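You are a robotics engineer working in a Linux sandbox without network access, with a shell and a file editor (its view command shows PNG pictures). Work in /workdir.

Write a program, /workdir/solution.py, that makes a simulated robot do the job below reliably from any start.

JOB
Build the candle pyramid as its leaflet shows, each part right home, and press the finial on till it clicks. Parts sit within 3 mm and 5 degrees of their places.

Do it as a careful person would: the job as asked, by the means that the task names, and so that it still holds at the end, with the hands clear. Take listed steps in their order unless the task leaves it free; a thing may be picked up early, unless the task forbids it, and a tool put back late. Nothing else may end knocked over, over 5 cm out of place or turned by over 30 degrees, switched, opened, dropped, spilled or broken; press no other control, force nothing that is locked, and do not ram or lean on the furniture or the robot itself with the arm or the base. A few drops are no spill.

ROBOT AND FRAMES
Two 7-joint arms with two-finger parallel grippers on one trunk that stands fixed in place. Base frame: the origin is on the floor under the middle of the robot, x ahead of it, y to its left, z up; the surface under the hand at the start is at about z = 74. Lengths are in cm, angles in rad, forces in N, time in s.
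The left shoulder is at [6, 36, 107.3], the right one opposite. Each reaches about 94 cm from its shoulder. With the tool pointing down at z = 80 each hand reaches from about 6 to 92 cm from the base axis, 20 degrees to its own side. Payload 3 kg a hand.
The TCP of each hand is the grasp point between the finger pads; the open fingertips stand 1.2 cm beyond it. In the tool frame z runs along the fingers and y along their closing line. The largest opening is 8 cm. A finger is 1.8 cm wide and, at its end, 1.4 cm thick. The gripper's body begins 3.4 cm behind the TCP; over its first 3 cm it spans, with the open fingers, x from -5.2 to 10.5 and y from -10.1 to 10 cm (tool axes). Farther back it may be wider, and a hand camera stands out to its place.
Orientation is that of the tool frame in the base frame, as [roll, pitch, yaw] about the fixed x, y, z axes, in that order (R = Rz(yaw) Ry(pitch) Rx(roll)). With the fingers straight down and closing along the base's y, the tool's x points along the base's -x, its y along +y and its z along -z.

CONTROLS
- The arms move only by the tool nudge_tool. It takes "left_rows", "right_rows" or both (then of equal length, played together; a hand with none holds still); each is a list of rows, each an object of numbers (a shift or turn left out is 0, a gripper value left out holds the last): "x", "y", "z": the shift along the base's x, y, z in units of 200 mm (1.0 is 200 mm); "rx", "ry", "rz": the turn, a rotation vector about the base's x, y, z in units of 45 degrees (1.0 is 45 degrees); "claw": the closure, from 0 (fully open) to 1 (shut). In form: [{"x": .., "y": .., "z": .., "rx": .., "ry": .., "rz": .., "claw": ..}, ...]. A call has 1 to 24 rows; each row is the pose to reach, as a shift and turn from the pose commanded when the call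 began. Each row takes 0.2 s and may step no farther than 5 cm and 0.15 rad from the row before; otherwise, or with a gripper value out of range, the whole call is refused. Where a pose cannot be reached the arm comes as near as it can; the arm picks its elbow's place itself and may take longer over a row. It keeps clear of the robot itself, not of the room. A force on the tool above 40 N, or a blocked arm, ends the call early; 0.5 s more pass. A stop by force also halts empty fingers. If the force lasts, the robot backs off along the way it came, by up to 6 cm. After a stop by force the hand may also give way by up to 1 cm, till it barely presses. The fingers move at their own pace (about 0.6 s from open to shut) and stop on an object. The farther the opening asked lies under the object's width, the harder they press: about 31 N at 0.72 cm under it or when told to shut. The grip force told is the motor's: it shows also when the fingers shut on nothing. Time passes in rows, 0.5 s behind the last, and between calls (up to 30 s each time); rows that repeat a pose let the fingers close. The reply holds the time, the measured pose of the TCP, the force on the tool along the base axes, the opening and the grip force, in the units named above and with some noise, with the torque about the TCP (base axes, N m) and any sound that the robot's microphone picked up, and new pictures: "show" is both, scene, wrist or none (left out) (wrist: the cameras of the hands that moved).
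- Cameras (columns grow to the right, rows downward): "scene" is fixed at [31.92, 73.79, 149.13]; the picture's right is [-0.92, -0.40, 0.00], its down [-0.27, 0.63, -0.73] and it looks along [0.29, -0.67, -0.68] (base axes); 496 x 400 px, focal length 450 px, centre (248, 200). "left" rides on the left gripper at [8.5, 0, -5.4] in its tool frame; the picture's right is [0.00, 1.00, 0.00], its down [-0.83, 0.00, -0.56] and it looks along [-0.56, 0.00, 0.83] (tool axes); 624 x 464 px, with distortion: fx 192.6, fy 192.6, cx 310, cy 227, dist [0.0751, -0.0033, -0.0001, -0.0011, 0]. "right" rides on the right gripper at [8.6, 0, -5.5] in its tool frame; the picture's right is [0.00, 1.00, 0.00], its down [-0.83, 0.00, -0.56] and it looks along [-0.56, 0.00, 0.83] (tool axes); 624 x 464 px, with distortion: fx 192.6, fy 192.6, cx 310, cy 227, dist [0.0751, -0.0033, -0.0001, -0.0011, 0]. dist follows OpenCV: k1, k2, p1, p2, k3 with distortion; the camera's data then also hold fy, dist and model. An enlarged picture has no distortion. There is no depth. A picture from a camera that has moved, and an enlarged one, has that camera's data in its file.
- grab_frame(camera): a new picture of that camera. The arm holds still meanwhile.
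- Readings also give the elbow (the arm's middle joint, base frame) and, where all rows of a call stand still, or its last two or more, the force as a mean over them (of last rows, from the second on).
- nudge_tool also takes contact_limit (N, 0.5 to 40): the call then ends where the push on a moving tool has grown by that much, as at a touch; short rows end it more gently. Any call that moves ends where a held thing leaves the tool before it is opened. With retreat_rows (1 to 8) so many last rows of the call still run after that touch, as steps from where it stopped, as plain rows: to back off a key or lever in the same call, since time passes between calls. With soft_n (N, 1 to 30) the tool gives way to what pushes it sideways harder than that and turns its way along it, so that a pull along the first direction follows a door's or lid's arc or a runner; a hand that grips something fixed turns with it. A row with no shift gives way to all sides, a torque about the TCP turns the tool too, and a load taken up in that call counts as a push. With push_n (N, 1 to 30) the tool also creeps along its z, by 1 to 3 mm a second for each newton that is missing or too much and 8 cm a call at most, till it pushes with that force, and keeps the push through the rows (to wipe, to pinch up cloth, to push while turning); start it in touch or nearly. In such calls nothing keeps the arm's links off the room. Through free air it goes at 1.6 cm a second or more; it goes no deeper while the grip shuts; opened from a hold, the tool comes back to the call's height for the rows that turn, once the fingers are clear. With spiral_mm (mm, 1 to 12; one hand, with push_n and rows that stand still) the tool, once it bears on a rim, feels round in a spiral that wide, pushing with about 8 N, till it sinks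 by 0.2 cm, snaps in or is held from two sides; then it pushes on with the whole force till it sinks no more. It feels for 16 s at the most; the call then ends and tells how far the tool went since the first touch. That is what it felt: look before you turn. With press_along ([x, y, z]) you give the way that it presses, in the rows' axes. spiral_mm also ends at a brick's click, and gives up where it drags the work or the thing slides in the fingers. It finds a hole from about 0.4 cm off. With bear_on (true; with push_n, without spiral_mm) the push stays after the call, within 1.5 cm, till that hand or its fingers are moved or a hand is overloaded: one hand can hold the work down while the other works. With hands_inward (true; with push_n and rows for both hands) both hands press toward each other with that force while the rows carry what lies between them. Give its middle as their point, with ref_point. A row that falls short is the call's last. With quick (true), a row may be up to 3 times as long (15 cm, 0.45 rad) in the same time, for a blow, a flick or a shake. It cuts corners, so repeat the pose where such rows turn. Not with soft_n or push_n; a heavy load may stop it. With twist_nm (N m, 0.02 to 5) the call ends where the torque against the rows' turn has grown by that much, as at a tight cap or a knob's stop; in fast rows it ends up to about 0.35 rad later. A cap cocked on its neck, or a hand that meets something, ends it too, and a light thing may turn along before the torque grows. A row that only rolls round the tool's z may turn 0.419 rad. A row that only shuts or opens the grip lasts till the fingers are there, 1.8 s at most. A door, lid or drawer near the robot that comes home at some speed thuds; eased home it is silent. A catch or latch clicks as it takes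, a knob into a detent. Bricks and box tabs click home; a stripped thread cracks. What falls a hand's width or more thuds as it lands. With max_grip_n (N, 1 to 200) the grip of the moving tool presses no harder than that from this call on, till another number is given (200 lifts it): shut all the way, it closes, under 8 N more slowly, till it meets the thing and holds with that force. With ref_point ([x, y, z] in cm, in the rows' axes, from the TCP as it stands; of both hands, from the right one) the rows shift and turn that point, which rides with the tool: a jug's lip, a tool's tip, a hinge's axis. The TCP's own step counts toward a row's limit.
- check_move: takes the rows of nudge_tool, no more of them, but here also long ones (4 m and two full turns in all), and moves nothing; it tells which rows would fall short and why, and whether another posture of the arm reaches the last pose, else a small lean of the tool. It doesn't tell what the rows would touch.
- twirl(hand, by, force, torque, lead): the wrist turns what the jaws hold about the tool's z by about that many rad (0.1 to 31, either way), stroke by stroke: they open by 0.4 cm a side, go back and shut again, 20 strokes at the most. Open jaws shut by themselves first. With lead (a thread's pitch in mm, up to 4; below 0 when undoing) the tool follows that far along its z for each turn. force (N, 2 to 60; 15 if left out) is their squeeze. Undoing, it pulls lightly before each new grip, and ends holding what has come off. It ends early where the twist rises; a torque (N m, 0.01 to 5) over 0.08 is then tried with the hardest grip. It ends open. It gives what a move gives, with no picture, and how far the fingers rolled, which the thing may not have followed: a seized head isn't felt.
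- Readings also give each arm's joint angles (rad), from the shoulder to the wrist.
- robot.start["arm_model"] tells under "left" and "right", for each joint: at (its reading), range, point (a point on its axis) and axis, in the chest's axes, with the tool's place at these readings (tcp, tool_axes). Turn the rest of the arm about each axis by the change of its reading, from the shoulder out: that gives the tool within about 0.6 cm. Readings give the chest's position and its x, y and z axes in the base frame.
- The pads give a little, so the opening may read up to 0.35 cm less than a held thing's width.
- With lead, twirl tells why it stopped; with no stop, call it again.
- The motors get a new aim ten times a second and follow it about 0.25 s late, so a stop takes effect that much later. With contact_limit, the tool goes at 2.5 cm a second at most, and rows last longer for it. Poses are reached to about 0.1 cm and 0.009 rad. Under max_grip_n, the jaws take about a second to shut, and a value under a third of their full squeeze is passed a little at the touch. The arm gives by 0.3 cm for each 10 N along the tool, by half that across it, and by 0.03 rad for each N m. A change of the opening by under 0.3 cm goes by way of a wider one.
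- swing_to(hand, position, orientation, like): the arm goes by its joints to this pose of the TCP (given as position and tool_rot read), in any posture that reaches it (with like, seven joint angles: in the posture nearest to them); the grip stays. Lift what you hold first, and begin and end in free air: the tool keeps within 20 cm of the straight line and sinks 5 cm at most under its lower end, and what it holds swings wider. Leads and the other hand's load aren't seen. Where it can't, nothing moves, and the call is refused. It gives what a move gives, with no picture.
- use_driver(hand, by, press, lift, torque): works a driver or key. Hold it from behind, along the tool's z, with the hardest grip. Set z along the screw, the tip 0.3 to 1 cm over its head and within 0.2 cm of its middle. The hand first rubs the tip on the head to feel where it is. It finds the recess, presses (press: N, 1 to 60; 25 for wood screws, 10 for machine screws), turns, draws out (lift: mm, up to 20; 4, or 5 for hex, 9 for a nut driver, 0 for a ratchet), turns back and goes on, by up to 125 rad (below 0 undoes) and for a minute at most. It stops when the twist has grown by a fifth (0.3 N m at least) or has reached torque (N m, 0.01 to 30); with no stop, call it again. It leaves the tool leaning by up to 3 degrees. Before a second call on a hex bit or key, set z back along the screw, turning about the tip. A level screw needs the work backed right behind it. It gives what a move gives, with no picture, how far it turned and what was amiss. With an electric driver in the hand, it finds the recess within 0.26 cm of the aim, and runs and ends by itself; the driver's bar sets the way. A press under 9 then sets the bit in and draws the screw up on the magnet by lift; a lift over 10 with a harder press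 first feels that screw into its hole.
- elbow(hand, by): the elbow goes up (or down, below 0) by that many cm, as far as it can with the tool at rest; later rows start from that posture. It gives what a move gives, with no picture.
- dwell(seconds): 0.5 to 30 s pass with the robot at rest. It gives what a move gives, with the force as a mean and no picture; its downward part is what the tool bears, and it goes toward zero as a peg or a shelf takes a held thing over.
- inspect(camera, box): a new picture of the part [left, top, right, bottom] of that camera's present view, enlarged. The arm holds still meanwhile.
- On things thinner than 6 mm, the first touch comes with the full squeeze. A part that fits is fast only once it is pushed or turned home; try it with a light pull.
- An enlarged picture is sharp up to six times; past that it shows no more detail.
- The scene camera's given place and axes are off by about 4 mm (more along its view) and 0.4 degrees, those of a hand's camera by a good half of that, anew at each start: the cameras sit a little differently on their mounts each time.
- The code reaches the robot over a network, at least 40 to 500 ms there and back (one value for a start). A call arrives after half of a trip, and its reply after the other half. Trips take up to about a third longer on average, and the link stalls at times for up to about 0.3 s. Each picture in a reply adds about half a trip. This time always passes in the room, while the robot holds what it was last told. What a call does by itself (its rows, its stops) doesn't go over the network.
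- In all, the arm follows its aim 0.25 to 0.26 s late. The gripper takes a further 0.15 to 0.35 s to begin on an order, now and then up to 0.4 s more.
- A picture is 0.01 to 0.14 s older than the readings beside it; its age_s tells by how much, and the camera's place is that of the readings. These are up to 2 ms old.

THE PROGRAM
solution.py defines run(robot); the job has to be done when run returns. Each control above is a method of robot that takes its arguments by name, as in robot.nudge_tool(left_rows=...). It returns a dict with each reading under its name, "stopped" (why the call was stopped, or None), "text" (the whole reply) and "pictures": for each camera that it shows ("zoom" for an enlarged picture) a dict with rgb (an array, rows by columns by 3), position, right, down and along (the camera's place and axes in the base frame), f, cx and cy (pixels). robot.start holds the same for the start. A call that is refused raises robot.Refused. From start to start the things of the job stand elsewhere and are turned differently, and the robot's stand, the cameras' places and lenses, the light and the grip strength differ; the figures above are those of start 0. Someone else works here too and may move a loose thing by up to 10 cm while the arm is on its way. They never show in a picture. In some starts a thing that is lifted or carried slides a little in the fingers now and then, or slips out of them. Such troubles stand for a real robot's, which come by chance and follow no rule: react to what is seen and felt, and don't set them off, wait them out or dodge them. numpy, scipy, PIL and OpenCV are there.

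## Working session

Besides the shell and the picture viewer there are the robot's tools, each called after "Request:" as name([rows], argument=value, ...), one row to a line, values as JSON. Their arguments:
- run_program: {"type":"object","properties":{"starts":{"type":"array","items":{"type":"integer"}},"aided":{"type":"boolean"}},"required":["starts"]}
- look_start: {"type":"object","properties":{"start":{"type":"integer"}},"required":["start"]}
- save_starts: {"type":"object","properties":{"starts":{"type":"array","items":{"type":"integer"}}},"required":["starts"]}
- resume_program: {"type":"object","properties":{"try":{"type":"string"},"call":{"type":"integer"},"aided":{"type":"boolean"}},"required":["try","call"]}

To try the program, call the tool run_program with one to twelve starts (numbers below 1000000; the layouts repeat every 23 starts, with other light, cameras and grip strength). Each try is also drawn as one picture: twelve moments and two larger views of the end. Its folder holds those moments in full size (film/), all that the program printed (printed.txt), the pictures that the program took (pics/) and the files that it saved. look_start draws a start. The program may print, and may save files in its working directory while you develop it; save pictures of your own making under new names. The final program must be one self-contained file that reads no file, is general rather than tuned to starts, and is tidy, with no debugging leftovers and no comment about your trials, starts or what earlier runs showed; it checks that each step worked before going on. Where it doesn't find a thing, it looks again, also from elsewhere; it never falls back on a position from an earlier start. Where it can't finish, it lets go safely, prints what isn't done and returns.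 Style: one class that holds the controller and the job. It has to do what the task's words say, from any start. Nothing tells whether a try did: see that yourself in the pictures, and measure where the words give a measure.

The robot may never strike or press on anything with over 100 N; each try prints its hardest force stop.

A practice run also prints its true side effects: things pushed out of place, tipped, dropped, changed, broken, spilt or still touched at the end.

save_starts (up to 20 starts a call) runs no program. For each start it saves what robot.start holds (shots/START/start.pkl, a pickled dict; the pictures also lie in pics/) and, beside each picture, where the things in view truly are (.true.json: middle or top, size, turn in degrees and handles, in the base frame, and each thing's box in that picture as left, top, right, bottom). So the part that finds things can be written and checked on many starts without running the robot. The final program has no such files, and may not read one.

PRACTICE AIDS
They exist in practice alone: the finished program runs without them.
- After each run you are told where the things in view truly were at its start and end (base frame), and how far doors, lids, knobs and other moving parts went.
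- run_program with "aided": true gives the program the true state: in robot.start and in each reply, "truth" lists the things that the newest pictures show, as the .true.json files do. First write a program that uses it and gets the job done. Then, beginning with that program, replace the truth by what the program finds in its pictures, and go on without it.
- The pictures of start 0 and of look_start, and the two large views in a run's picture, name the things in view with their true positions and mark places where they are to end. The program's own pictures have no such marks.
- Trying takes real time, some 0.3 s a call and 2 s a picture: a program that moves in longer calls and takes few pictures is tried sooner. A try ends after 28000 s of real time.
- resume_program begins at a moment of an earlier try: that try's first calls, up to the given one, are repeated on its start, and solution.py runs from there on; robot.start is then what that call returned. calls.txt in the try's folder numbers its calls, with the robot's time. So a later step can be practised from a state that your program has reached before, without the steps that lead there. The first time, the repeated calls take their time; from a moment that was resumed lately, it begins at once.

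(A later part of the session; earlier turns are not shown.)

Request:
run_program(starts=[231,232,233,234,235,236,237,238,239,240,241,242])

```text
start 231: the program ran to its end; ended at 1142 s after 647 calls; force stops 0; side effects: none; picture: runs/042_start231/film.png
truly, at the start (base frame, cm): pyramid base middle [67.2, 9.6, 76.6], turned -91.0 degrees; turntable middle [63.4, 39.3, 83.4], turned -95.0 degrees; wooden fir tree middle [47.1, 49.6, 77.0], turned -73.0 degrees; wooden toadstool middle [49.7, 17.2, 76.3], turned -28.0 degrees; wooden acorn middle [52.3, 10.3, 76.6], turned 67.0 degrees; candle middle [79.0, 46.7, 78.1], turned -92.0 degrees; candle middle [78.9, 41.2, 78.1], turned -92.0 degrees; candle middle [78.7, 35.7, 78.1], turned -92.0 degrees; candle middle [78.6, 30.2, 78.1], turned -92.0 degrees; turned pillar middle [66.1, 30.6, 81.9], turned -92.0 degrees; turned pillar middle [72.1, 30.4, 81.9], turned -92.0 degrees; bridge bar middle [70.7, -23.8, 75.6], turned 3.0 degrees; vane hub middle [57.1, -25.8, 75.8], turned -174.0 degrees; vane middle [51.6, -12.3, 76.7], turned -87.0 degrees; vane middle [56.8, -12.0, 76.7], turned -87.0 degrees; vane middle [61.9, -11.7, 76.7], turned -87.0 degrees
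truly, at the end (base frame, cm): pyramid base middle [67.2, 9.6, 76.6], turned -91.0 degrees; turntable middle [67.2, 9.7, 84.9], turned 54.0 degrees; wooden fir tree middle [67.6, 13.6, 80.2], turned -14.0 degrees; wooden toadstool middle [63.5, 8.0, 79.5], turned 139.0 degrees; wooden acorn middle [70.4, 7.3, 79.8], turned 67.0 degrees; candle middle [60.7, 15.3, 79.6], turned 2.0 degrees; candle middle [73.6, 4.0, 79.6], turned 20.0 degrees; candle middle [60.5, 4.3, 79.6], turned 60.0 degrees; candle middle [73.9, 15.0, 79.6], turned -42.0 degrees; turned pillar middle [67.4, 17.4, 81.7], turned 48.0 degrees; turned pillar middle [67.0, 1.8, 81.7], turned 30.0 degrees; bridge bar middle [67.2, 9.7, 87.9], turned 89.0 degrees; vane hub middle [67.2, 9.7, 91.4], turned 5.0 degrees; vane middle [70.2, 16.0, 92.3], turned 65.0 degrees; vane middle [74.2, 10.2, 92.3], turned 5.0 degrees; vane middle [71.1, 3.9, 92.3], turned -55.0 degrees
The pyramid is built.

start 232: the program ran to its end; ended at 1151 s after 683 calls; force stops 0; side effects: none; picture: runs/042_start232/film.png
truly, at the start (base frame, cm): pyramid base middle [64.7, 9.3, 76.6], turned -169.0 degrees; turntable middle [93.3, 25.8, 82.5], turned 150.0 degrees; wooden fir tree middle [45.1, 31.9, 77.0], turned 121.0 degrees; wooden toadstool middle [64.5, 38.1, 77.2], turned 115.0 degrees; wooden acorn middle [69.8, 40.0, 77.5], turned -37.0 degrees; candle middle [76.0, 46.0, 78.1], turned -90.0 degrees; candle middle [76.0, 40.5, 78.1], turned -90.0 degrees; candle middle [76.0, 35.0, 78.1], turned -90.0 degrees; candle middle [76.0, 29.5, 78.1], turned -90.0 degrees; turned pillar middle [63.5, 29.5, 81.9], turned -90.0 degrees; turned pillar middle [69.5, 29.5, 81.9],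 turned -90.0 degrees; bridge bar middle [72.9, -32.9, 75.3], turned 143.0 degrees; vane hub middle [54.7, -36.3, 74.9], turned 50.0 degrees; vane middle [51.0, -12.5, 76.7], turned -90.0 degrees; vane middle [56.2, -12.5, 76.7], turned -90.0 degrees; vane middle [61.4, -12.5, 76.7], turned -90.0 degrees
truly, at the end (base frame, cm): pyramid base middle [64.7, 9.3, 76.6], turned -169.0 degrees; turntable middle [64.7, 9.3, 84.9], turned 40.0 degrees; wooden fir tree middle [67.2, 6.2, 80.2], turned -123.0 degrees; wooden toadstool middle [66.1, 13.1, 79.5], turned 100.0 degrees; wooden acorn middle [60.8, 8.6, 79.8], turned 13.0 degrees; candle middle [58.1, 14.8, 79.6], turned -158.0 degrees; candle middle [60.4, 1.8, 79.6], turned -82.0 degrees; candle middle [69.0, 16.8, 79.6], turned 70.0 degrees; candle middle [71.4, 3.9, 79.6], turned -49.0 degrees; turned pillar middle [72.4, 10.7, 81.7], turned -32.0 degrees; turned pillar middle [57.0, 7.9, 81.7], turned 70.0 degrees; bridge bar middle [64.7, 9.4, 87.9], turned 10.0 degrees; vane hub middle [64.7, 9.3, 91.4], turned -124.0 degrees; vane middle [60.8, 3.5, 92.3], turned -124.0 degrees; vane middle [68.6, 15.1, 92.3], turned 56.0 degrees; vane middle [57.7, 9.8, 92.3], turned 176.0 degrees
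The pyramid is built.

start 233: the program ran to its end; ended at 1270 s after 709 calls; force stops 0; side effects: none; picture: runs/042_start233/film.png
truly, at the start (base frame, cm): pyramid base middle [66.2, 6.4, 76.6], turned -83.0 degrees; turntable middle [65.5, 37.5, 83.4], turned -90.0 degrees; wooden fir tree middle [52.6, 44.7, 77.9], turned 31.0 degrees; wooden toadstool middle [83.6, 35.9, 75.3], turned 114.0 degrees; wooden acorn middle [56.3, 22.8, 77.5], turned 116.0 degrees; candle middle [76.0, 41.0, 78.1], turned -90.0 degrees; candle middle [76.0, 35.5, 78.1], turned -90.0 degrees; candle middle [76.0, 30.0, 78.1], turned -90.0 degrees; candle middle [76.0, 24.5, 78.1], turned -90.0 degrees; turned pillar middle [63.5, 24.5, 81.9], turned -90.0 degrees; turned pillar middle [69.5, 24.5, 81.9], turned -90.0 degrees; bridge bar middle [69.5, -30.0, 75.6], turned 0.0 degrees; vane hub middle [66.3, -46.4, 74.9], turned -124.0 degrees; vane middle [48.4, -2.0, 74.7], turned -73.0 degrees; vane middle [56.2, -17.5, 76.7], turned -90.0 degrees; vane middle [61.4, -17.5, 76.7], turned -90.0 degrees
truly, at the end (base frame, cm): pyramid base middle [66.2, 6.4, 76.6], turned -83.0 degrees; turntable middle [66.2, 6.4, 84.9], turned -83.0 degrees; wooden fir tree middle [62.3, 5.9, 80.2], turned 161.0 degrees; wooden toadstool middle [68.6, 3.2, 79.5], turned -93.0 degrees; wooden acorn middle [67.8, 10.1, 79.8], turned 17.0 degrees; candle middle [59.0, 11.0, 79.6], turned 172.0 degrees; candle middle [72.1, 12.7, 79.6], turned 107.0 degrees; candle middle [60.4, 0.1, 79.6], turned -82.0 degrees; candle middle [73.5, 1.7, 79.6], turned -120.0 degrees; turned pillar middle [65.2, 14.1, 81.7], turned -27.0 degrees; turned pillar middle [67.2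, -1.4, 81.7], turned -131.0 degrees; bridge bar middle [66.2, 6.3, 87.9], turned 98.0 degrees; vane hub middle [66.2, 6.4, 91.4], turned -9.0 degrees; vane middle [73.2, 5.3, 92.3], turned -9.0 degrees; vane middle [70.6, 11.9, 92.3], turned 51.0 degrees; vane middle [59.3, 7.5, 92.3], turned 171.0 degrees
The pyramid is built.

start 234: the program ran to its end; ended at 1286 s after 773 calls; force stops 0; side effects: none; picture: runs/042_start234/film.png
truly, at the start (base frame, cm): pyramid base middle [70.4, 8.8, 76.6], turned -86.0 degrees; turntable middle [65.6, 43.1, 83.4], turned -14.0 degrees; wooden fir tree middle [54.9, 32.8, 77.9], turned 13.0 degrees; wooden toadstool middle [87.2, 34.5, 76.3], turned 76.0 degrees; wooden acorn middle [90.4, 25.9, 76.6], turned 58.0 degrees; candle middle [81.0, 46.0, 78.1], turned -90.0 degrees; candle middle [81.0, 40.5, 78.1], turned -90.0 degrees; candle middle [81.0, 35.0, 78.1], turned -90.0 degrees; candle middle [81.0, 29.5, 78.1], turned -90.0 degrees; turned pillar middle [68.5, 29.5, 81.9], turned -90.0 degrees; turned pillar middle [74.5, 29.5, 81.9], turned -90.0 degrees; bridge bar middle [75.7, -24.8, 75.6], turned 21.0 degrees; vane hub middle [61.1, -35.4, 74.9], turned -142.0 degrees; vane middle [55.5, -16.6, 75.6], turned -92.0 degrees; vane middle [61.2, -12.5, 76.7], turned -90.0 degrees; vane middle [50.8, 16.5, 74.7], turned 69.0 degrees
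truly, at the end (base frame, cm): pyramid base middle [70.4, 8.7, 76.6], turned -86.0 degrees; turntable middle [70.4, 8.7, 84.9], turned 21.0 degrees; wooden fir tree middle [66.5, 9.4, 80.2], turned 61.0 degrees; wooden toadstool middle [71.8, 5.0, 79.5], turned 152.0 degrees; wooden acorn middle [72.9, 11.8, 79.8], turned -117.0 degrees; candle middle [77.4, 3.7, 79.6], turned 36.0 degrees; candle middle [64.2, 2.8, 79.6], turned -175.0 degrees; candle middle [63.5, 13.8, 79.6], turned -175.0 degrees; candle middle [76.6, 14.6, 79.6], turned -41.0 degrees; turned pillar middle [69.9, 16.5, 81.7], turned -117.0 degrees; turned pillar middle [70.9, 1.0, 81.7], turned -113.0 degrees; bridge bar middle [70.4, 8.7, 87.9], turned 94.0 degrees; vane hub middle [70.4, 8.7, 91.4], turned 64.0 degrees; vane middle [67.3, 2.4, 92.3], turned -116.0 degrees; vane middle [74.3, 2.9, 92.3], turned -56.0 degrees; vane middle [63.4, 8.2, 92.3], turned -176.0 degrees
The pyramid is built.

start 235: the program ran to its end; ended at 1527 s after 748 calls; force stops 0; side effects: none; picture: runs/042_start235/film.png
truly, at the start (base frame, cm): pyramid base middle [75.1, -0.2, 76.6], turned 93.0 degrees; turntable middle [92.9, 25.4, 82.5], turned -61.0 degrees; wooden fir tree middle [54.3, 6.9, 77.0], turned -39.0 degrees; wooden toadstool middle [54.5, 17.3, 77.2], turned -51.0 degrees; wooden acorn middle [76.4, 30.4, 77.5], turned 85.0 degrees; candle middle [81.0, 36.0, 78.1], turned -90.0 degrees; candle middle [81.0, 30.5, 78.1], turned -90.0 degrees; candle middle [81.0, 25.0, 78.1], turned -90.0 degrees; candle middle [81.0, 19.5, 78.1], turned -90.0 degrees; turned pillar middle [68.5, 19.5, 81.9], turned -90.0 degrees; turned pillar middle [74.5, 19.5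, 81.9], turned -90.0 degrees; bridge bar middle [74.5, -35.0, 75.6], turned 0.0 degrees; vane hub middle [66.5, -43.7, 74.9], turned 167.0 degrees; vane middle [53.7, -27.0, 75.2], turned 169.0 degrees; vane middle [50.8, -4.9, 74.5], turned 145.0 degrees; vane middle [55.7, -40.0, 75.0], turned -35.0 degrees
truly, at the end (base frame, cm): pyramid base middle [75.1, -0.2, 76.6], turned 93.0 degrees; turntable middle [75.1, -0.2, 84.9], turned 127.0 degrees; wooden fir tree middle [75.6, -4.2, 80.2], turned -48.0 degrees; wooden toadstool middle [78.3, 2.2, 79.5], turned -128.0 degrees; wooden acorn middle [71.4, 1.3, 79.8], turned 138.0 degrees; candle middle [81.9, -5.5, 79.6], turned 92.0 degrees; candle middle [81.4, 5.5, 79.6], turned 167.0 degrees; candle middle [68.8, -6.1, 79.6], turned -87.0 degrees; candle middle [68.2, 4.9, 79.6], turned -12.0 degrees; turned pillar middle [75.5, -8.1, 81.7], turned -89.0 degrees; turned pillar middle [74.7, 7.6, 81.7], turned 44.0 degrees; bridge bar middle [75.1, -0.2, 87.9], turned 93.0 degrees; vane hub middle [75.1, -0.2, 91.4], turned 157.0 degrees; vane middle [75.9, -7.2, 92.3], turned -83.0 degrees; vane middle [74.3, 6.7, 92.3], turned 97.0 degrees; vane middle [81.5, -3.0, 92.3], turned -23.0 degrees
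The pyramid is built.

start 236: the program ran to its end; ended at 1281 s after 744 calls; force stops 0; side effects: none; picture: runs/042_start236/film.png
truly, at the start (base frame, cm): pyramid base middle [62.8, 15.6, 76.6], turned -178.0 degrees; turntable middle [70.5, 47.5, 83.4], turned -90.0 degrees; wooden fir tree middle [72.2, 60.6, 77.0], turned -120.0 degrees; wooden toadstool middle [91.2, 54.7, 76.3], turned 97.0 degrees; wooden acorn middle [57.4, 41.5, 77.5], turned 132.0 degrees; candle middle [81.0, 51.0, 78.1], turned -90.0 degrees; candle middle [81.0, 45.5, 78.1], turned -90.0 degrees; candle middle [81.0, 40.0, 78.1], turned -90.0 degrees; candle middle [81.0, 34.5, 78.1], turned -90.0 degrees; turned pillar middle [68.5, 34.5, 81.9], turned -90.0 degrees; turned pillar middle [74.5, 34.5, 81.9], turned -90.0 degrees; bridge bar middle [78.6, -24.9, 75.6], turned 48.0 degrees; vane hub middle [54.6, -25.4, 75.7], turned 111.0 degrees; vane middle [56.0, -7.5, 76.7], turned -90.0 degrees; vane middle [63.1, -11.5, 75.6], turned 66.0 degrees; vane middle [91.3, 17.9, 74.7], turned -22.0 degrees
truly, at the end (base frame, cm): pyramid base middle [62.8, 15.6, 76.6], turned -178.0 degrees; turntable middle [62.8, 15.6, 84.9], turned -134.0 degrees; wooden fir tree middle [66.7, 16.6, 80.2], turned -40.0 degrees; wooden toadstool middle [60.0, 18.4, 79.5], turned -17.0 degrees; wooden acorn middle [61.9, 11.7, 79.8], turned -18.0 degrees; candle middle [68.2, 22.3, 79.6], turned 150.0 degrees; candle middle [57.1, 22.0, 79.6], turned -177.0 degrees; candle middle [57.5, 8.8, 79.6], turned 31.0 degrees; candle middle [68.5, 9.2, 79.6], turned -57.0 degrees; turned pillar middle [55.0, 15.4, 81.7], turned -74.0 degrees; turned pillar middle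 [70.6, 15.8, 81.7], turned 14.0 degrees; bridge bar middle [62.8, 15.6, 87.9], turned -178.0 degrees; vane hub middle [62.8, 15.6, 91.4], turned -104.0 degrees; vane middle [67.9, 10.7, 92.3], turned -44.0 degrees; vane middle [57.8, 20.5, 92.3], turned 136.0 degrees; vane middle [69.6, 17.5, 92.3], turned 16.0 degrees
The pyramid is built.

start 237: the program ran to its end; ended at 1659 s after 774 calls; force stops 0; side effects: none; picture: runs/042_start237/film.png
truly, at the start (base frame, cm): pyramid base middle [76.2, 1.7, 76.6], turned -87.0 degrees; turntable middle [69.9, 31.7, 83.4], turned -157.0 degrees; wooden fir tree middle [62.9, 46.3, 77.0], turned 55.0 degrees; wooden toadstool middle [59.1, 11.7, 75.3], turned 15.0 degrees; wooden acorn middle [60.0, 2.9, 76.6], turned 79.0 degrees; candle middle [86.0, 36.0, 78.1], turned -90.0 degrees; candle middle [86.0, 30.5, 78.1], turned -90.0 degrees; candle middle [86.0, 25.0, 78.1], turned -90.0 degrees; candle middle [86.0, 19.5, 78.1], turned -90.0 degrees; turned pillar middle [73.5, 19.5, 81.9], turned -90.0 degrees; turned pillar middle [79.5, 19.5, 81.9], turned -90.0 degrees; bridge bar middle [60.1, -40.5, 75.6], turned -91.0 degrees; vane hub middle [81.3, -48.7, 74.9], turned -42.0 degrees; vane middle [61.0, -22.5, 76.7], turned -90.0 degrees; vane middle [66.2, -22.5, 76.7], turned -90.0 degrees; vane middle [71.4, -22.5, 76.7], turned -90.0 degrees
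truly, at the end (base frame, cm): pyramid base middle [76.2, 1.7, 76.6], turned -87.0 degrees; turntable middle [76.2, 1.7, 84.9], turned -72.0 degrees; wooden fir tree middle [72.4, 0.4, 80.2], turned 29.0 degrees; wooden toadstool middle [79.2, -1.0, 79.5], turned -108.0 degrees; wooden acorn middle [77.0, 5.6, 79.8], turned -99.0 degrees; candle middle [83.1, -3.4, 79.6], turned -133.0 degrees; candle middle [82.5, 7.6, 79.6], turned -58.0 degrees; candle middle [69.9, -4.2, 79.6], turned -9.0 degrees; candle middle [69.3, 6.8, 79.6], turned -145.0 degrees; turned pillar middle [75.7, 9.5, 81.7], turned 52.0 degrees; turned pillar middle [76.7, -6.1, 81.7], turned 63.0 degrees; bridge bar middle [76.2, 1.7, 87.9], turned -86.0 degrees; vane hub middle [76.2, 1.7, 91.4], turned 14.0 degrees; vane middle [83.0, 3.3, 92.3], turned 14.0 degrees; vane middle [81.0, -3.4, 92.3], turned -46.0 degrees; vane middle [71.4, 6.8, 92.3], turned 134.0 degrees
The pyramid is built.

start 238: the program ran to its end; ended at 1141 s after 686 calls; force stops 1, the hardest at 40 N; side effects: none; picture: runs/042_start238/film.png
truly, at the start (base frame, cm): pyramid base middle [58.2, 5.9, 76.6], turned -88.0 degrees; turntable middle [61.1, 39.4, 83.4], turned 66.0 degrees; wooden fir tree middle [55.0, 20.6, 77.9], turned 8.0 degrees; wooden toadstool middle [84.2, 18.3, 76.3], turned -75.0 degrees; wooden acorn middle [43.3, 30.3, 76.6], turned 14.0 degrees; candle middle [76.0, 41.0, 78.1], turned -90.0 degrees; candle middle [76.0, 35.5, 78.1], turned -90.0 degrees; candle middle [76.0, 30.0, 78.1], turned -90.0 degrees; candle middle [76.0, 24.5, 78.1], turned -90.0 degrees; turned pillar middle [63.5, 24.5, 81.9], turned -90.0 degrees; turned pillar middle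 [69.5, 24.5, 81.9], turned -90.0 degrees; bridge bar middle [62.3, -39.4, 75.3], turned 72.0 degrees; vane hub middle [50.4, -32.1, 75.8], turned -78.0 degrees; vane middle [48.0, -19.4, 75.3], turned 105.0 degrees; vane middle [56.2, -17.5, 76.7], turned -90.0 degrees; vane middle [61.4, -17.5, 76.7], turned -90.0 degrees
truly, at the end (base frame, cm): pyramid base middle [58.2, 5.9, 76.6], turned -88.0 degrees; turntable middle [58.2, 5.9, 84.9], turned -179.0 degrees; wooden fir tree middle [54.7, 3.8, 80.2], turned 82.0 degrees; wooden toadstool middle [61.7, 3.9, 79.5], turned 172.0 degrees; wooden acorn middle [58.1, 9.9, 79.8], turned 87.0 degrees; candle middle [51.5, 11.2, 79.6], turned 16.0 degrees; candle middle [51.8, 0.1, 79.6], turned 134.0 degrees; candle middle [64.6, 11.6, 79.6], turned -48.0 degrees; candle middle [65.0, 0.6, 79.6], turned -114.0 degrees; turned pillar middle [58.4, -1.9, 81.7], turned -28.0 degrees; turned pillar middle [58.0, 13.7, 81.7], turned -40.0 degrees; bridge bar middle [58.2, 5.9, 87.9], turned 92.0 degrees; vane hub middle [58.2, 5.9, 91.4], turned -119.0 degrees; vane middle [54.6, 11.9, 92.3], turned 121.0 degrees; vane middle [65.2, 6.0, 92.3], turned 1.0 degrees; vane middle [51.2, 5.8, 92.3], turned -179.0 degrees
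The pyramid is built.

start 239: the program ran to its end; ended at 1345 s after 762 calls; force stops 0; side effects: none; picture: runs/042_start239/film.png
truly, at the start (base frame, cm): pyramid base middle [66.0, 5.0, 76.6], turned -90.0 degrees; turntable middle [65.5, 37.5, 83.4], turned -90.0 degrees; wooden fir tree middle [56.4, 48.8, 77.0], turned 9.0 degrees; wooden toadstool middle [50.8, 8.2, 76.3], turned -74.0 degrees; wooden acorn middle [52.0, -4.4, 76.6], turned 88.0 degrees; candle middle [76.0, 41.0, 78.1], turned -90.0 degrees; candle middle [76.0, 35.5, 78.1], turned -90.0 degrees; candle middle [76.0, 30.0, 78.1], turned -90.0 degrees; candle middle [76.0, 24.5, 78.1], turned -90.0 degrees; turned pillar middle [63.5, 24.5, 81.9], turned -90.0 degrees; turned pillar middle [69.5, 24.5, 81.9], turned -90.0 degrees; bridge bar middle [67.1, -29.3, 75.6], turned 179.0 degrees; vane hub middle [48.6, -28.6, 75.8], turned 75.0 degrees; vane middle [85.1, 1.5, 74.7], turned 6.0 degrees; vane middle [56.2, -17.5, 76.7], turned -90.0 degrees; vane middle [61.4, -17.5, 76.7], turned -90.0 degrees
truly, at the end (base frame, cm): pyramid base middle [66.0, 5.0, 76.6], turned -90.0 degrees; turntable middle [66.0, 5.1, 84.9], turned 2.0 degrees; wooden fir tree middle [66.2, 1.1, 80.2], turned 89.0 degrees; wooden toadstool middle [69.4, 7.2, 79.5], turned -102.0 degrees; wooden acorn middle [62.5, 6.9, 79.8], turned 110.0 degrees; candle middle [59.4, 10.5, 79.6], turned 118.0 degrees; candle middle [72.6, 10.6, 79.6], turned -64.0 degrees; candle middle [72.6, -0.5, 79.6], turned 16.0 degrees; candle middle [59.4, -0.5, 79.6], turned -135.0 degrees; turned pillar middle [66.0, -2.8, 81.7], turned 133.0 degrees; turned pillar middle [66.0, 12.8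, 81.7], turned 43.0 degrees; bridge bar middle [66.0, 5.0, 87.9], turned -90.0 degrees; vane hub middle [66.0, 5.1, 91.4], turned -106.0 degrees; vane middle [68.0, 11.8, 92.3], turned 74.0 degrees; vane middle [64.1, -1.7, 92.3], turned -106.0 degrees; vane middle [72.8, 6.7, 92.3], turned 14.0 degrees
The pyramid is built.

start 240: the program ran to its end; ended at 1451 s after 767 calls; force stops 0; side effects: none; picture: runs/042_start240/film.png
truly, at the start (base frame, cm): pyramid base middle [66.0, 10.0, 76.6], turned -90.0 degrees; turntable middle [64.3, 43.6, 83.4], turned -2.0 degrees; wooden fir tree middle [49.4, 45.2, 77.9], turned -42.0 degrees; wooden toadstool middle [87.9, 37.1, 76.3], turned 75.0 degrees; wooden acorn middle [58.4, 33.0, 77.5], turned -150.0 degrees; candle middle [76.0, 46.0, 78.1], turned -90.0 degrees; candle middle [76.0, 40.5, 78.1], turned -90.0 degrees; candle middle [76.0, 35.0, 78.1], turned -90.0 degrees; candle middle [76.0, 29.5, 78.1], turned -90.0 degrees; turned pillar middle [63.5, 29.5, 81.9], turned -90.0 degrees; turned pillar middle [69.5, 29.5, 81.9], turned -90.0 degrees; bridge bar middle [69.5, -25.0, 75.6], turned 0.0 degrees; vane hub middle [51.3, -36.2, 74.9], turned 88.0 degrees; vane middle [66.3, -34.9, 74.7], turned -148.0 degrees; vane middle [45.3, 1.6, 74.5], turned -149.0 degrees; vane middle [61.4, -12.5, 76.7], turned -90.0 degrees
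truly, at the end (base frame, cm): pyramid base middle [66.0, 10.0, 76.6], turned -90.0 degrees; turntable middle [66.0, 10.1, 84.9], turned 30.0 degrees; wooden fir tree middle [68.0, 6.6, 80.2], turned 107.0 degrees; wooden toadstool middle [68.0, 13.5, 79.5], turned 129.0 degrees; wooden acorn middle [62.0, 10.0, 79.8], turned 178.0 degrees; candle middle [59.4, 15.5, 79.6], turned 165.0 degrees; candle middle [59.4, 4.5, 79.6], turned 29.0 degrees; candle middle [72.6, 4.5, 79.6], turned 14.0 degrees; candle middle [72.6, 15.6, 79.6], turned -47.0 degrees; turned pillar middle [66.0, 2.2, 81.7], turned -133.0 degrees; turned pillar middle [66.0, 17.8, 81.7], turned -44.0 degrees; bridge bar middle [66.0, 10.0, 87.9], turned -90.0 degrees; vane hub middle [66.0, 10.0, 91.4], turned -106.0 degrees; vane middle [68.0, 16.8, 92.3], turned 74.0 degrees; vane middle [59.2, 8.4, 92.3], turned -166.0 degrees; vane middle [64.1, 3.3, 92.3], turned -106.0 degrees
The pyramid is built.

start 241: the program ran to its end; ended at 1263 s after 762 calls; force stops 0; side effects: none; picture: runs/042_start241/film.png
truly, at the start (base frame, cm): pyramid base middle [65.6, -3.4, 76.6], turned -89.0 degrees; turntable middle [60.2, 27.8, 83.4], turned -74.0 degrees; wooden fir tree middle [49.5, 3.3, 75.0], turned 173.0 degrees; wooden toadstool middle [51.7, 14.5, 77.2], turned -169.0 degrees; wooden acorn middle [59.0, 39.9, 76.6], turned -73.0 degrees; candle middle [76.0, 31.0, 78.1], turned -90.0 degrees; candle middle [76.0, 25.5, 78.1], turned -90.0 degrees; candle middle [76.0, 20.0, 78.1], turned -90.0 degrees; candle middle [76.0, 14.5, 78.1], turned -90.0 degrees; turned pillar middle [63.5, 14.5, 81.9], turned -90.0 degrees; turned pillar middle [69.5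, 14.5, 81.9], turned -90.0 degrees; bridge bar middle [45.4, -31.8, 74.7], turned 92.0 degrees; vane hub middle [55.3, -54.2, 74.9], turned 121.0 degrees; vane middle [49.2, -7.9, 74.7], turned -104.0 degrees; vane middle [56.2, -27.5, 76.7], turned -90.0 degrees; vane middle [61.4, -27.5, 76.7], turned -90.0 degrees
truly, at the end (base frame, cm): pyramid base middle [65.6, -3.4, 76.6], turned -89.0 degrees; turntable middle [65.6, -3.4, 84.9], turned -119.0 degrees; wooden fir tree middle [69.1, -1.4, 80.2], turned 151.0 degrees; wooden toadstool middle [62.1, -1.5, 79.5], turned -168.0 degrees; wooden acorn middle [65.7, -7.4, 79.8], turned -110.0 degrees; candle middle [72.3, -8.8, 79.6], turned -2.0 degrees; candle middle [59.1, -9.0, 79.6], turned -121.0 degrees; candle middle [58.9, 2.0, 79.6], turned 17.0 degrees; candle middle [72.1, 2.3, 79.6], turned 100.0 degrees; turned pillar middle [65.5, 4.4, 81.7], turned 76.0 degrees; turned pillar middle [65.7, -11.2, 81.7], turned -106.0 degrees; bridge bar middle [65.6, -3.4, 87.9], turned 91.0 degrees; vane hub middle [65.6, -3.4, 91.4], turned -148.0 degrees; vane middle [71.5, 0.3, 92.3], turned 32.0 degrees; vane middle [71.8, -6.7, 92.3], turned -28.0 degrees; vane middle [59.6, -7.2, 92.3], turned -148.0 degrees
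The pyramid is built.

start 242: the program ran to its end; ended at 1432 s after 708 calls; force stops 0; side effects: none; picture: runs/042_start242/film.png
truly, at the start (base frame, cm): pyramid base middle [72.8, 13.0, 76.6], turned 180.0 degrees; turntable middle [75.5, 47.5, 83.4], turned -90.0 degrees; wooden fir tree middle [56.8, 39.9, 77.0], turned -118.0 degrees; wooden toadstool middle [92.8, 37.5, 76.3], turned -156.0 degrees; wooden acorn middle [64.3, 51.4, 77.5], turned 97.0 degrees; candle middle [86.0, 51.0, 78.1], turned -90.0 degrees; candle middle [86.0, 45.5, 78.1], turned -90.0 degrees; candle middle [86.0, 40.0, 78.1], turned -90.0 degrees; candle middle [86.0, 34.5, 78.1], turned -90.0 degrees; turned pillar middle [73.5, 34.5, 81.9], turned -90.0 degrees; turned pillar middle [79.5, 34.5, 81.9], turned -90.0 degrees; bridge bar middle [77.4, -25.6, 75.5], turned -110.0 degrees; vane hub middle [66.8, -33.3, 74.9], turned -38.0 degrees; vane middle [61.5, -7.3, 76.7], turned -90.0 degrees; vane middle [66.7, -7.3, 76.7], turned -90.0 degrees; vane middle [71.9, -7.3, 76.7], turned -90.0 degrees
truly, at the end (base frame, cm): pyramid base middle [72.2, 13.2, 76.6], turned -178.0 degrees; turntable middle [72.2, 13.2, 84.9], turned 75.0 degrees; wooden fir tree middle [71.2, 17.0, 80.2], turned -48.0 degrees; wooden toadstool middle [92.8, 37.5, 76.3], turned -156.0 degrees; wooden acorn middle [63.2, 51.6, 77.5], turned 95.0 degrees; candle middle [86.0, 51.1, 78.1], turned -90.0 degrees; candle middle [86.0, 45.6, 78.1], turned -90.0 degrees; candle middle [86.1, 40.1, 78.1], turned -90.0 degrees; candle middle [63.8, 36.2, 78.1], turned 150.0 degrees; turned pillar middle [73.6, 34.6, 81.9], turned -90.0 degrees; turned pillar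 middle [67.5, 45.3, 75.8], turned 180.0 degrees; bridge bar middle [77.4, -25.6, 75.5], turned -110.0 degrees; vane hub middle [66.8, -33.3, 74.9], turned -38.0 degrees; vane middle [61.5, -7.3, 76.7], turned -90.0 degrees; vane middle [66.7, -7.3, 76.7], turned -90.0 degrees; vane middle [71.9, -7.3, 76.7], turned -90.0 degrees
Setback: something is in the way of the pillar
Setback: something is in the way of the pillar
Setback: the left arm fell short of its aim
Setback: the left arm fell short of its aim
Setback: the left arm fell short of its aim
Setback: the left arm fell short of its aim
Setback: the left arm fell short of its aim
Setback: the left arm fell short of its aim
Setback: the left arm fell short of its aim
Setback: the left arm fell short of its aim
Setback: the left arm fell short of its aim
Setback: the left arm fell short of its aim
Setback: the left arm fell short of its aim
Setback: the left arm fell short of its aim
Setback: the left arm fell short of its aim
Not done: toadstool, acorn, candle, pillar, bridge bar, hub, vane, finial.
```

View /workdir/runs/042_start242/film.png

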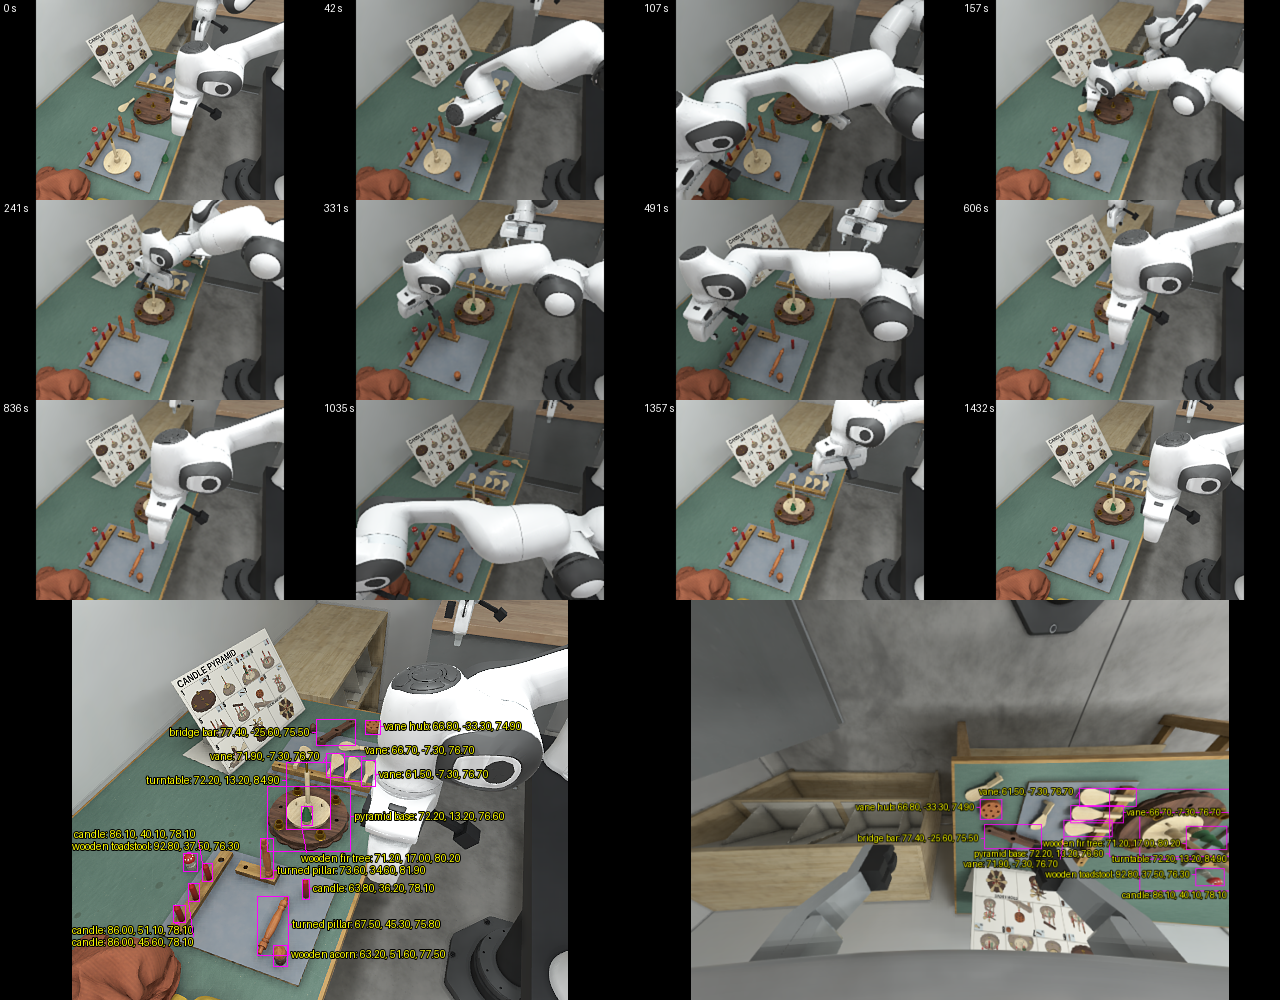

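```bash
cd /workdir; ls runs/042_start242 | head; head -3 runs/042_start242/calls.txt | cut -c1-400; grep -v inspect runs/042_start242/calls.txt | cut -c1-170 | sed -n '1,220p'
```

```text
calls.txt
film
film.png
pics
printed.txt
solution.py
1 2.1 s nudge_tool
2 2.3 s inspect
3 5.0 s nudge_tool
1 2.1 s nudge_tool
3 5.0 s nudge_tool
5 7.8 s nudge_tool
7 10.2 s nudge_tool
9 11.5 s nudge_tool
11 14.3 s nudge_tool
13 17.1 s nudge_tool
15 19.5 s nudge_tool
16 20.9 s swing_to
18 42.2 s nudge_tool
20 46.4 s nudge_tool
22 49.9 s nudge_tool
24 54.7 s nudge_tool
25 56.6 s swing_to
27 58.0 s nudge_tool
28 58.8 s nudge_tool
29 69.6 s nudge_tool
31 71.1 s nudge_tool
33 74.7 s nudge_tool
35 76.3 s nudge_tool
37 99.5 s nudge_tool
39 100.5 s nudge_tool
40 102.7 s nudge_tool
42 103.8 s nudge_tool
43 106.8 s nudge_tool
44 108.2 s nudge_tool
45 110.1 s nudge_tool
47 119.5 s nudge_tool
49 121.3 s nudge_tool
50 123.9 s nudge_tool
51 125.1 s nudge_tool
53 128.2 s nudge_tool
55 148.8 s nudge_tool
56 150.1 s elbow
58 151.1 s nudge_tool
59 153.5 s nudge_tool
61 154.5 s nudge_tool
62 157.3 s nudge_tool
63 159.4 s nudge_tool
64 161.3 s nudge_tool
66 169.7 s nudge_tool
67 174.2 s nudge_tool
69 182.0 s nudge_tool
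71 183.7 s nudge_tool
72 186.2 s nudge_tool
73 187.7 s nudge_tool
75 190.8 s nudge_tool
77 202.3 s nudge_tool
78 203.4 s elbow
80 204.5 s nudge_tool
81 207.5 s nudge_tool
83 208.6 s nudge_tool
84 211.5 s nudge_tool
85 213.1 s nudge_tool
86 214.9 s nudge_tool
88 221.0 s nudge_tool
89 222.6 s nudge_tool
90 227.9 s nudge_tool
91 230.1 s swing_to
96 232.0 s nudge_tool
97 233.8 s nudge_tool
100 235.4 s nudge_tool
101 240.8 s nudge_tool
102 241.6 s nudge_tool
105 244.1 s nudge_tool
107 247.2 s nudge_tool
110 258.0 s nudge_tool
112 259.7 s nudge_tool
113 263.1 s nudge_tool
115 264.1 s nudge_tool
116 267.0 s nudge_tool
117 268.4 s nudge_tool
118 270.2 s nudge_tool
120 274.8 s nudge_tool
121 276.5 s nudge_tool
126 278.4 s nudge_tool
127 283.8 s nudge_tool
128 286.4 s nudge_tool
131 288.1 s nudge_tool
132 291.8 s nudge_tool
135 293.6 s nudge_tool
137 296.7 s nudge_tool
140 330.7 s nudge_tool
142 332.0 s nudge_tool
143 335.6 s nudge_tool
145 336.6 s nudge_tool
146 339.2 s nudge_tool
147 340.9 s nudge_tool
148 342.7 s nudge_tool
150 351.1 s nudge_tool
152 352.6 s nudge_tool
153 355.0 s nudge_tool
154 356.5 s nudge_tool
156 359.7 s nudge_tool
158 393.2 s nudge_tool
160 394.4 s nudge_tool
161 397.0 s nudge_tool
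163 398.0 s nudge_tool
164 400.9 s nudge_tool
165 402.3 s nudge_tool
166 404.1 s nudge_tool
168 415.6 s nudge_tool
169 417.0 s nudge_tool
170 418.3 s elbow
172 421.4 s nudge_tool
173 423.9 s nudge_tool
174 427.0 s nudge_tool
176 430.1 s nudge_tool
177 431.7 s nudge_tool
178 432.8 s nudge_tool
179 434.2 s nudge_tool
181 437.3 s nudge_tool
182 442.2 s nudge_tool
184 444.9 s nudge_tool
186 447.8 s nudge_tool
188 450.4 s nudge_tool
190 453.3 s nudge_tool
192 456.1 s nudge_tool
194 459.1 s nudge_tool
196 461.8 s nudge_tool
198 465.6 s nudge_tool
200 470.1 s nudge_tool
202 472.9 s nudge_tool
203 474.4 s swing_to
205 477.9 s nudge_tool
206 479.5 s swing_to
208 489.2 s nudge_tool
209 490.7 s swing_to
211 492.1 s nudge_tool
213 495.9 s nudge_tool
214 496.7 s nudge_tool
215 497.6 s nudge_tool
216 498.4 s nudge_tool
217 501.9 s nudge_tool
218 504.7 s nudge_tool
219 505.7 s nudge_tool
220 506.5 s nudge_tool
221 507.4 s nudge_tool
222 512.2 s nudge_tool
224 515.3 s nudge_tool
226 518.0 s nudge_tool
228 520.7 s nudge_tool
230 524.2 s nudge_tool
231 526.3 s swing_to
233 529.2 s nudge_tool
235 532.2 s nudge_tool
237 535.0 s nudge_tool
239 539.2 s nudge_tool
240 540.8 s swing_to
242 545.7 s nudge_tool
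244 550.4 s nudge_tool
245 552.3 s swing_to
247 555.9 s nudge_tool
249 565.0 s nudge_tool
250 566.5 s swing_to
252 568.1 s nudge_tool
254 572.2 s nudge_tool
255 573.0 s nudge_tool
256 573.8 s nudge_tool
257 574.7 s nudge_tool
258 579.8 s nudge_tool
259 583.0 s nudge_tool
260 583.8 s nudge_tool
261 584.6 s nudge_tool
262 585.4 s nudge_tool
263 590.0 s nudge_tool
264 591.7 s swing_to
266 594.7 s nudge_tool
268 597.9 s nudge_tool
270 600.4 s nudge_tool
272 603.4 s nudge_tool
274 606.3 s nudge_tool
276 609.3 s nudge_tool
278 611.8 s nudge_tool
280 617.1 s nudge_tool
282 622.3 s nudge_tool
284 625.1 s nudge_tool
285 626.5 s swing_to
287 630.0 s nudge_tool
288 631.8 s swing_to
290 640.4 s nudge_tool
291 641.8 s swing_to
293 643.2 s nudge_tool
295 647.8 s nudge_tool
296 648.6 s nudge_tool
297 649.5 s nudge_tool
298 650.4 s nudge_tool
299 654.0 s nudge_tool
300 656.9 s nudge_tool
301 657.7 s nudge_tool
302 658.5 s nudge_tool
303 659.3 s nudge_tool
304 664.0 s nudge_tool
305 665.5 s swing_to
307 668.1 s nudge_tool
309 671.1 s nudge_tool
311 673.7 s nudge_tool
313 676.5 s nudge_tool
315 679.2 s nudge_tool
317 683.1 s nudge_tool
319 686.4 s nudge_tool
321 690.5 s nudge_tool
323 695.9 s nudge_tool
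325 698.8 s nudge_tool
327 703.1 s nudge_tool
328 704.9 s swing_to
330 713.4 s nudge_tool
332 714.8 s nudge_tool
334 719.0 s nudge_tool
335 719.9 s nudge_tool
336 720.7 s nudge_tool
337 721.7 s nudge_tool
338 725.1 s nudge_tool
339 727.9 s nudge_tool
340 729.0 s nudge_tool
341 730.0 s nudge_tool
342 730.8 s nudge_tool
343 735.5 s nudge_tool
344 736.9 s swing_to
346 740.0 s nudge_tool
```

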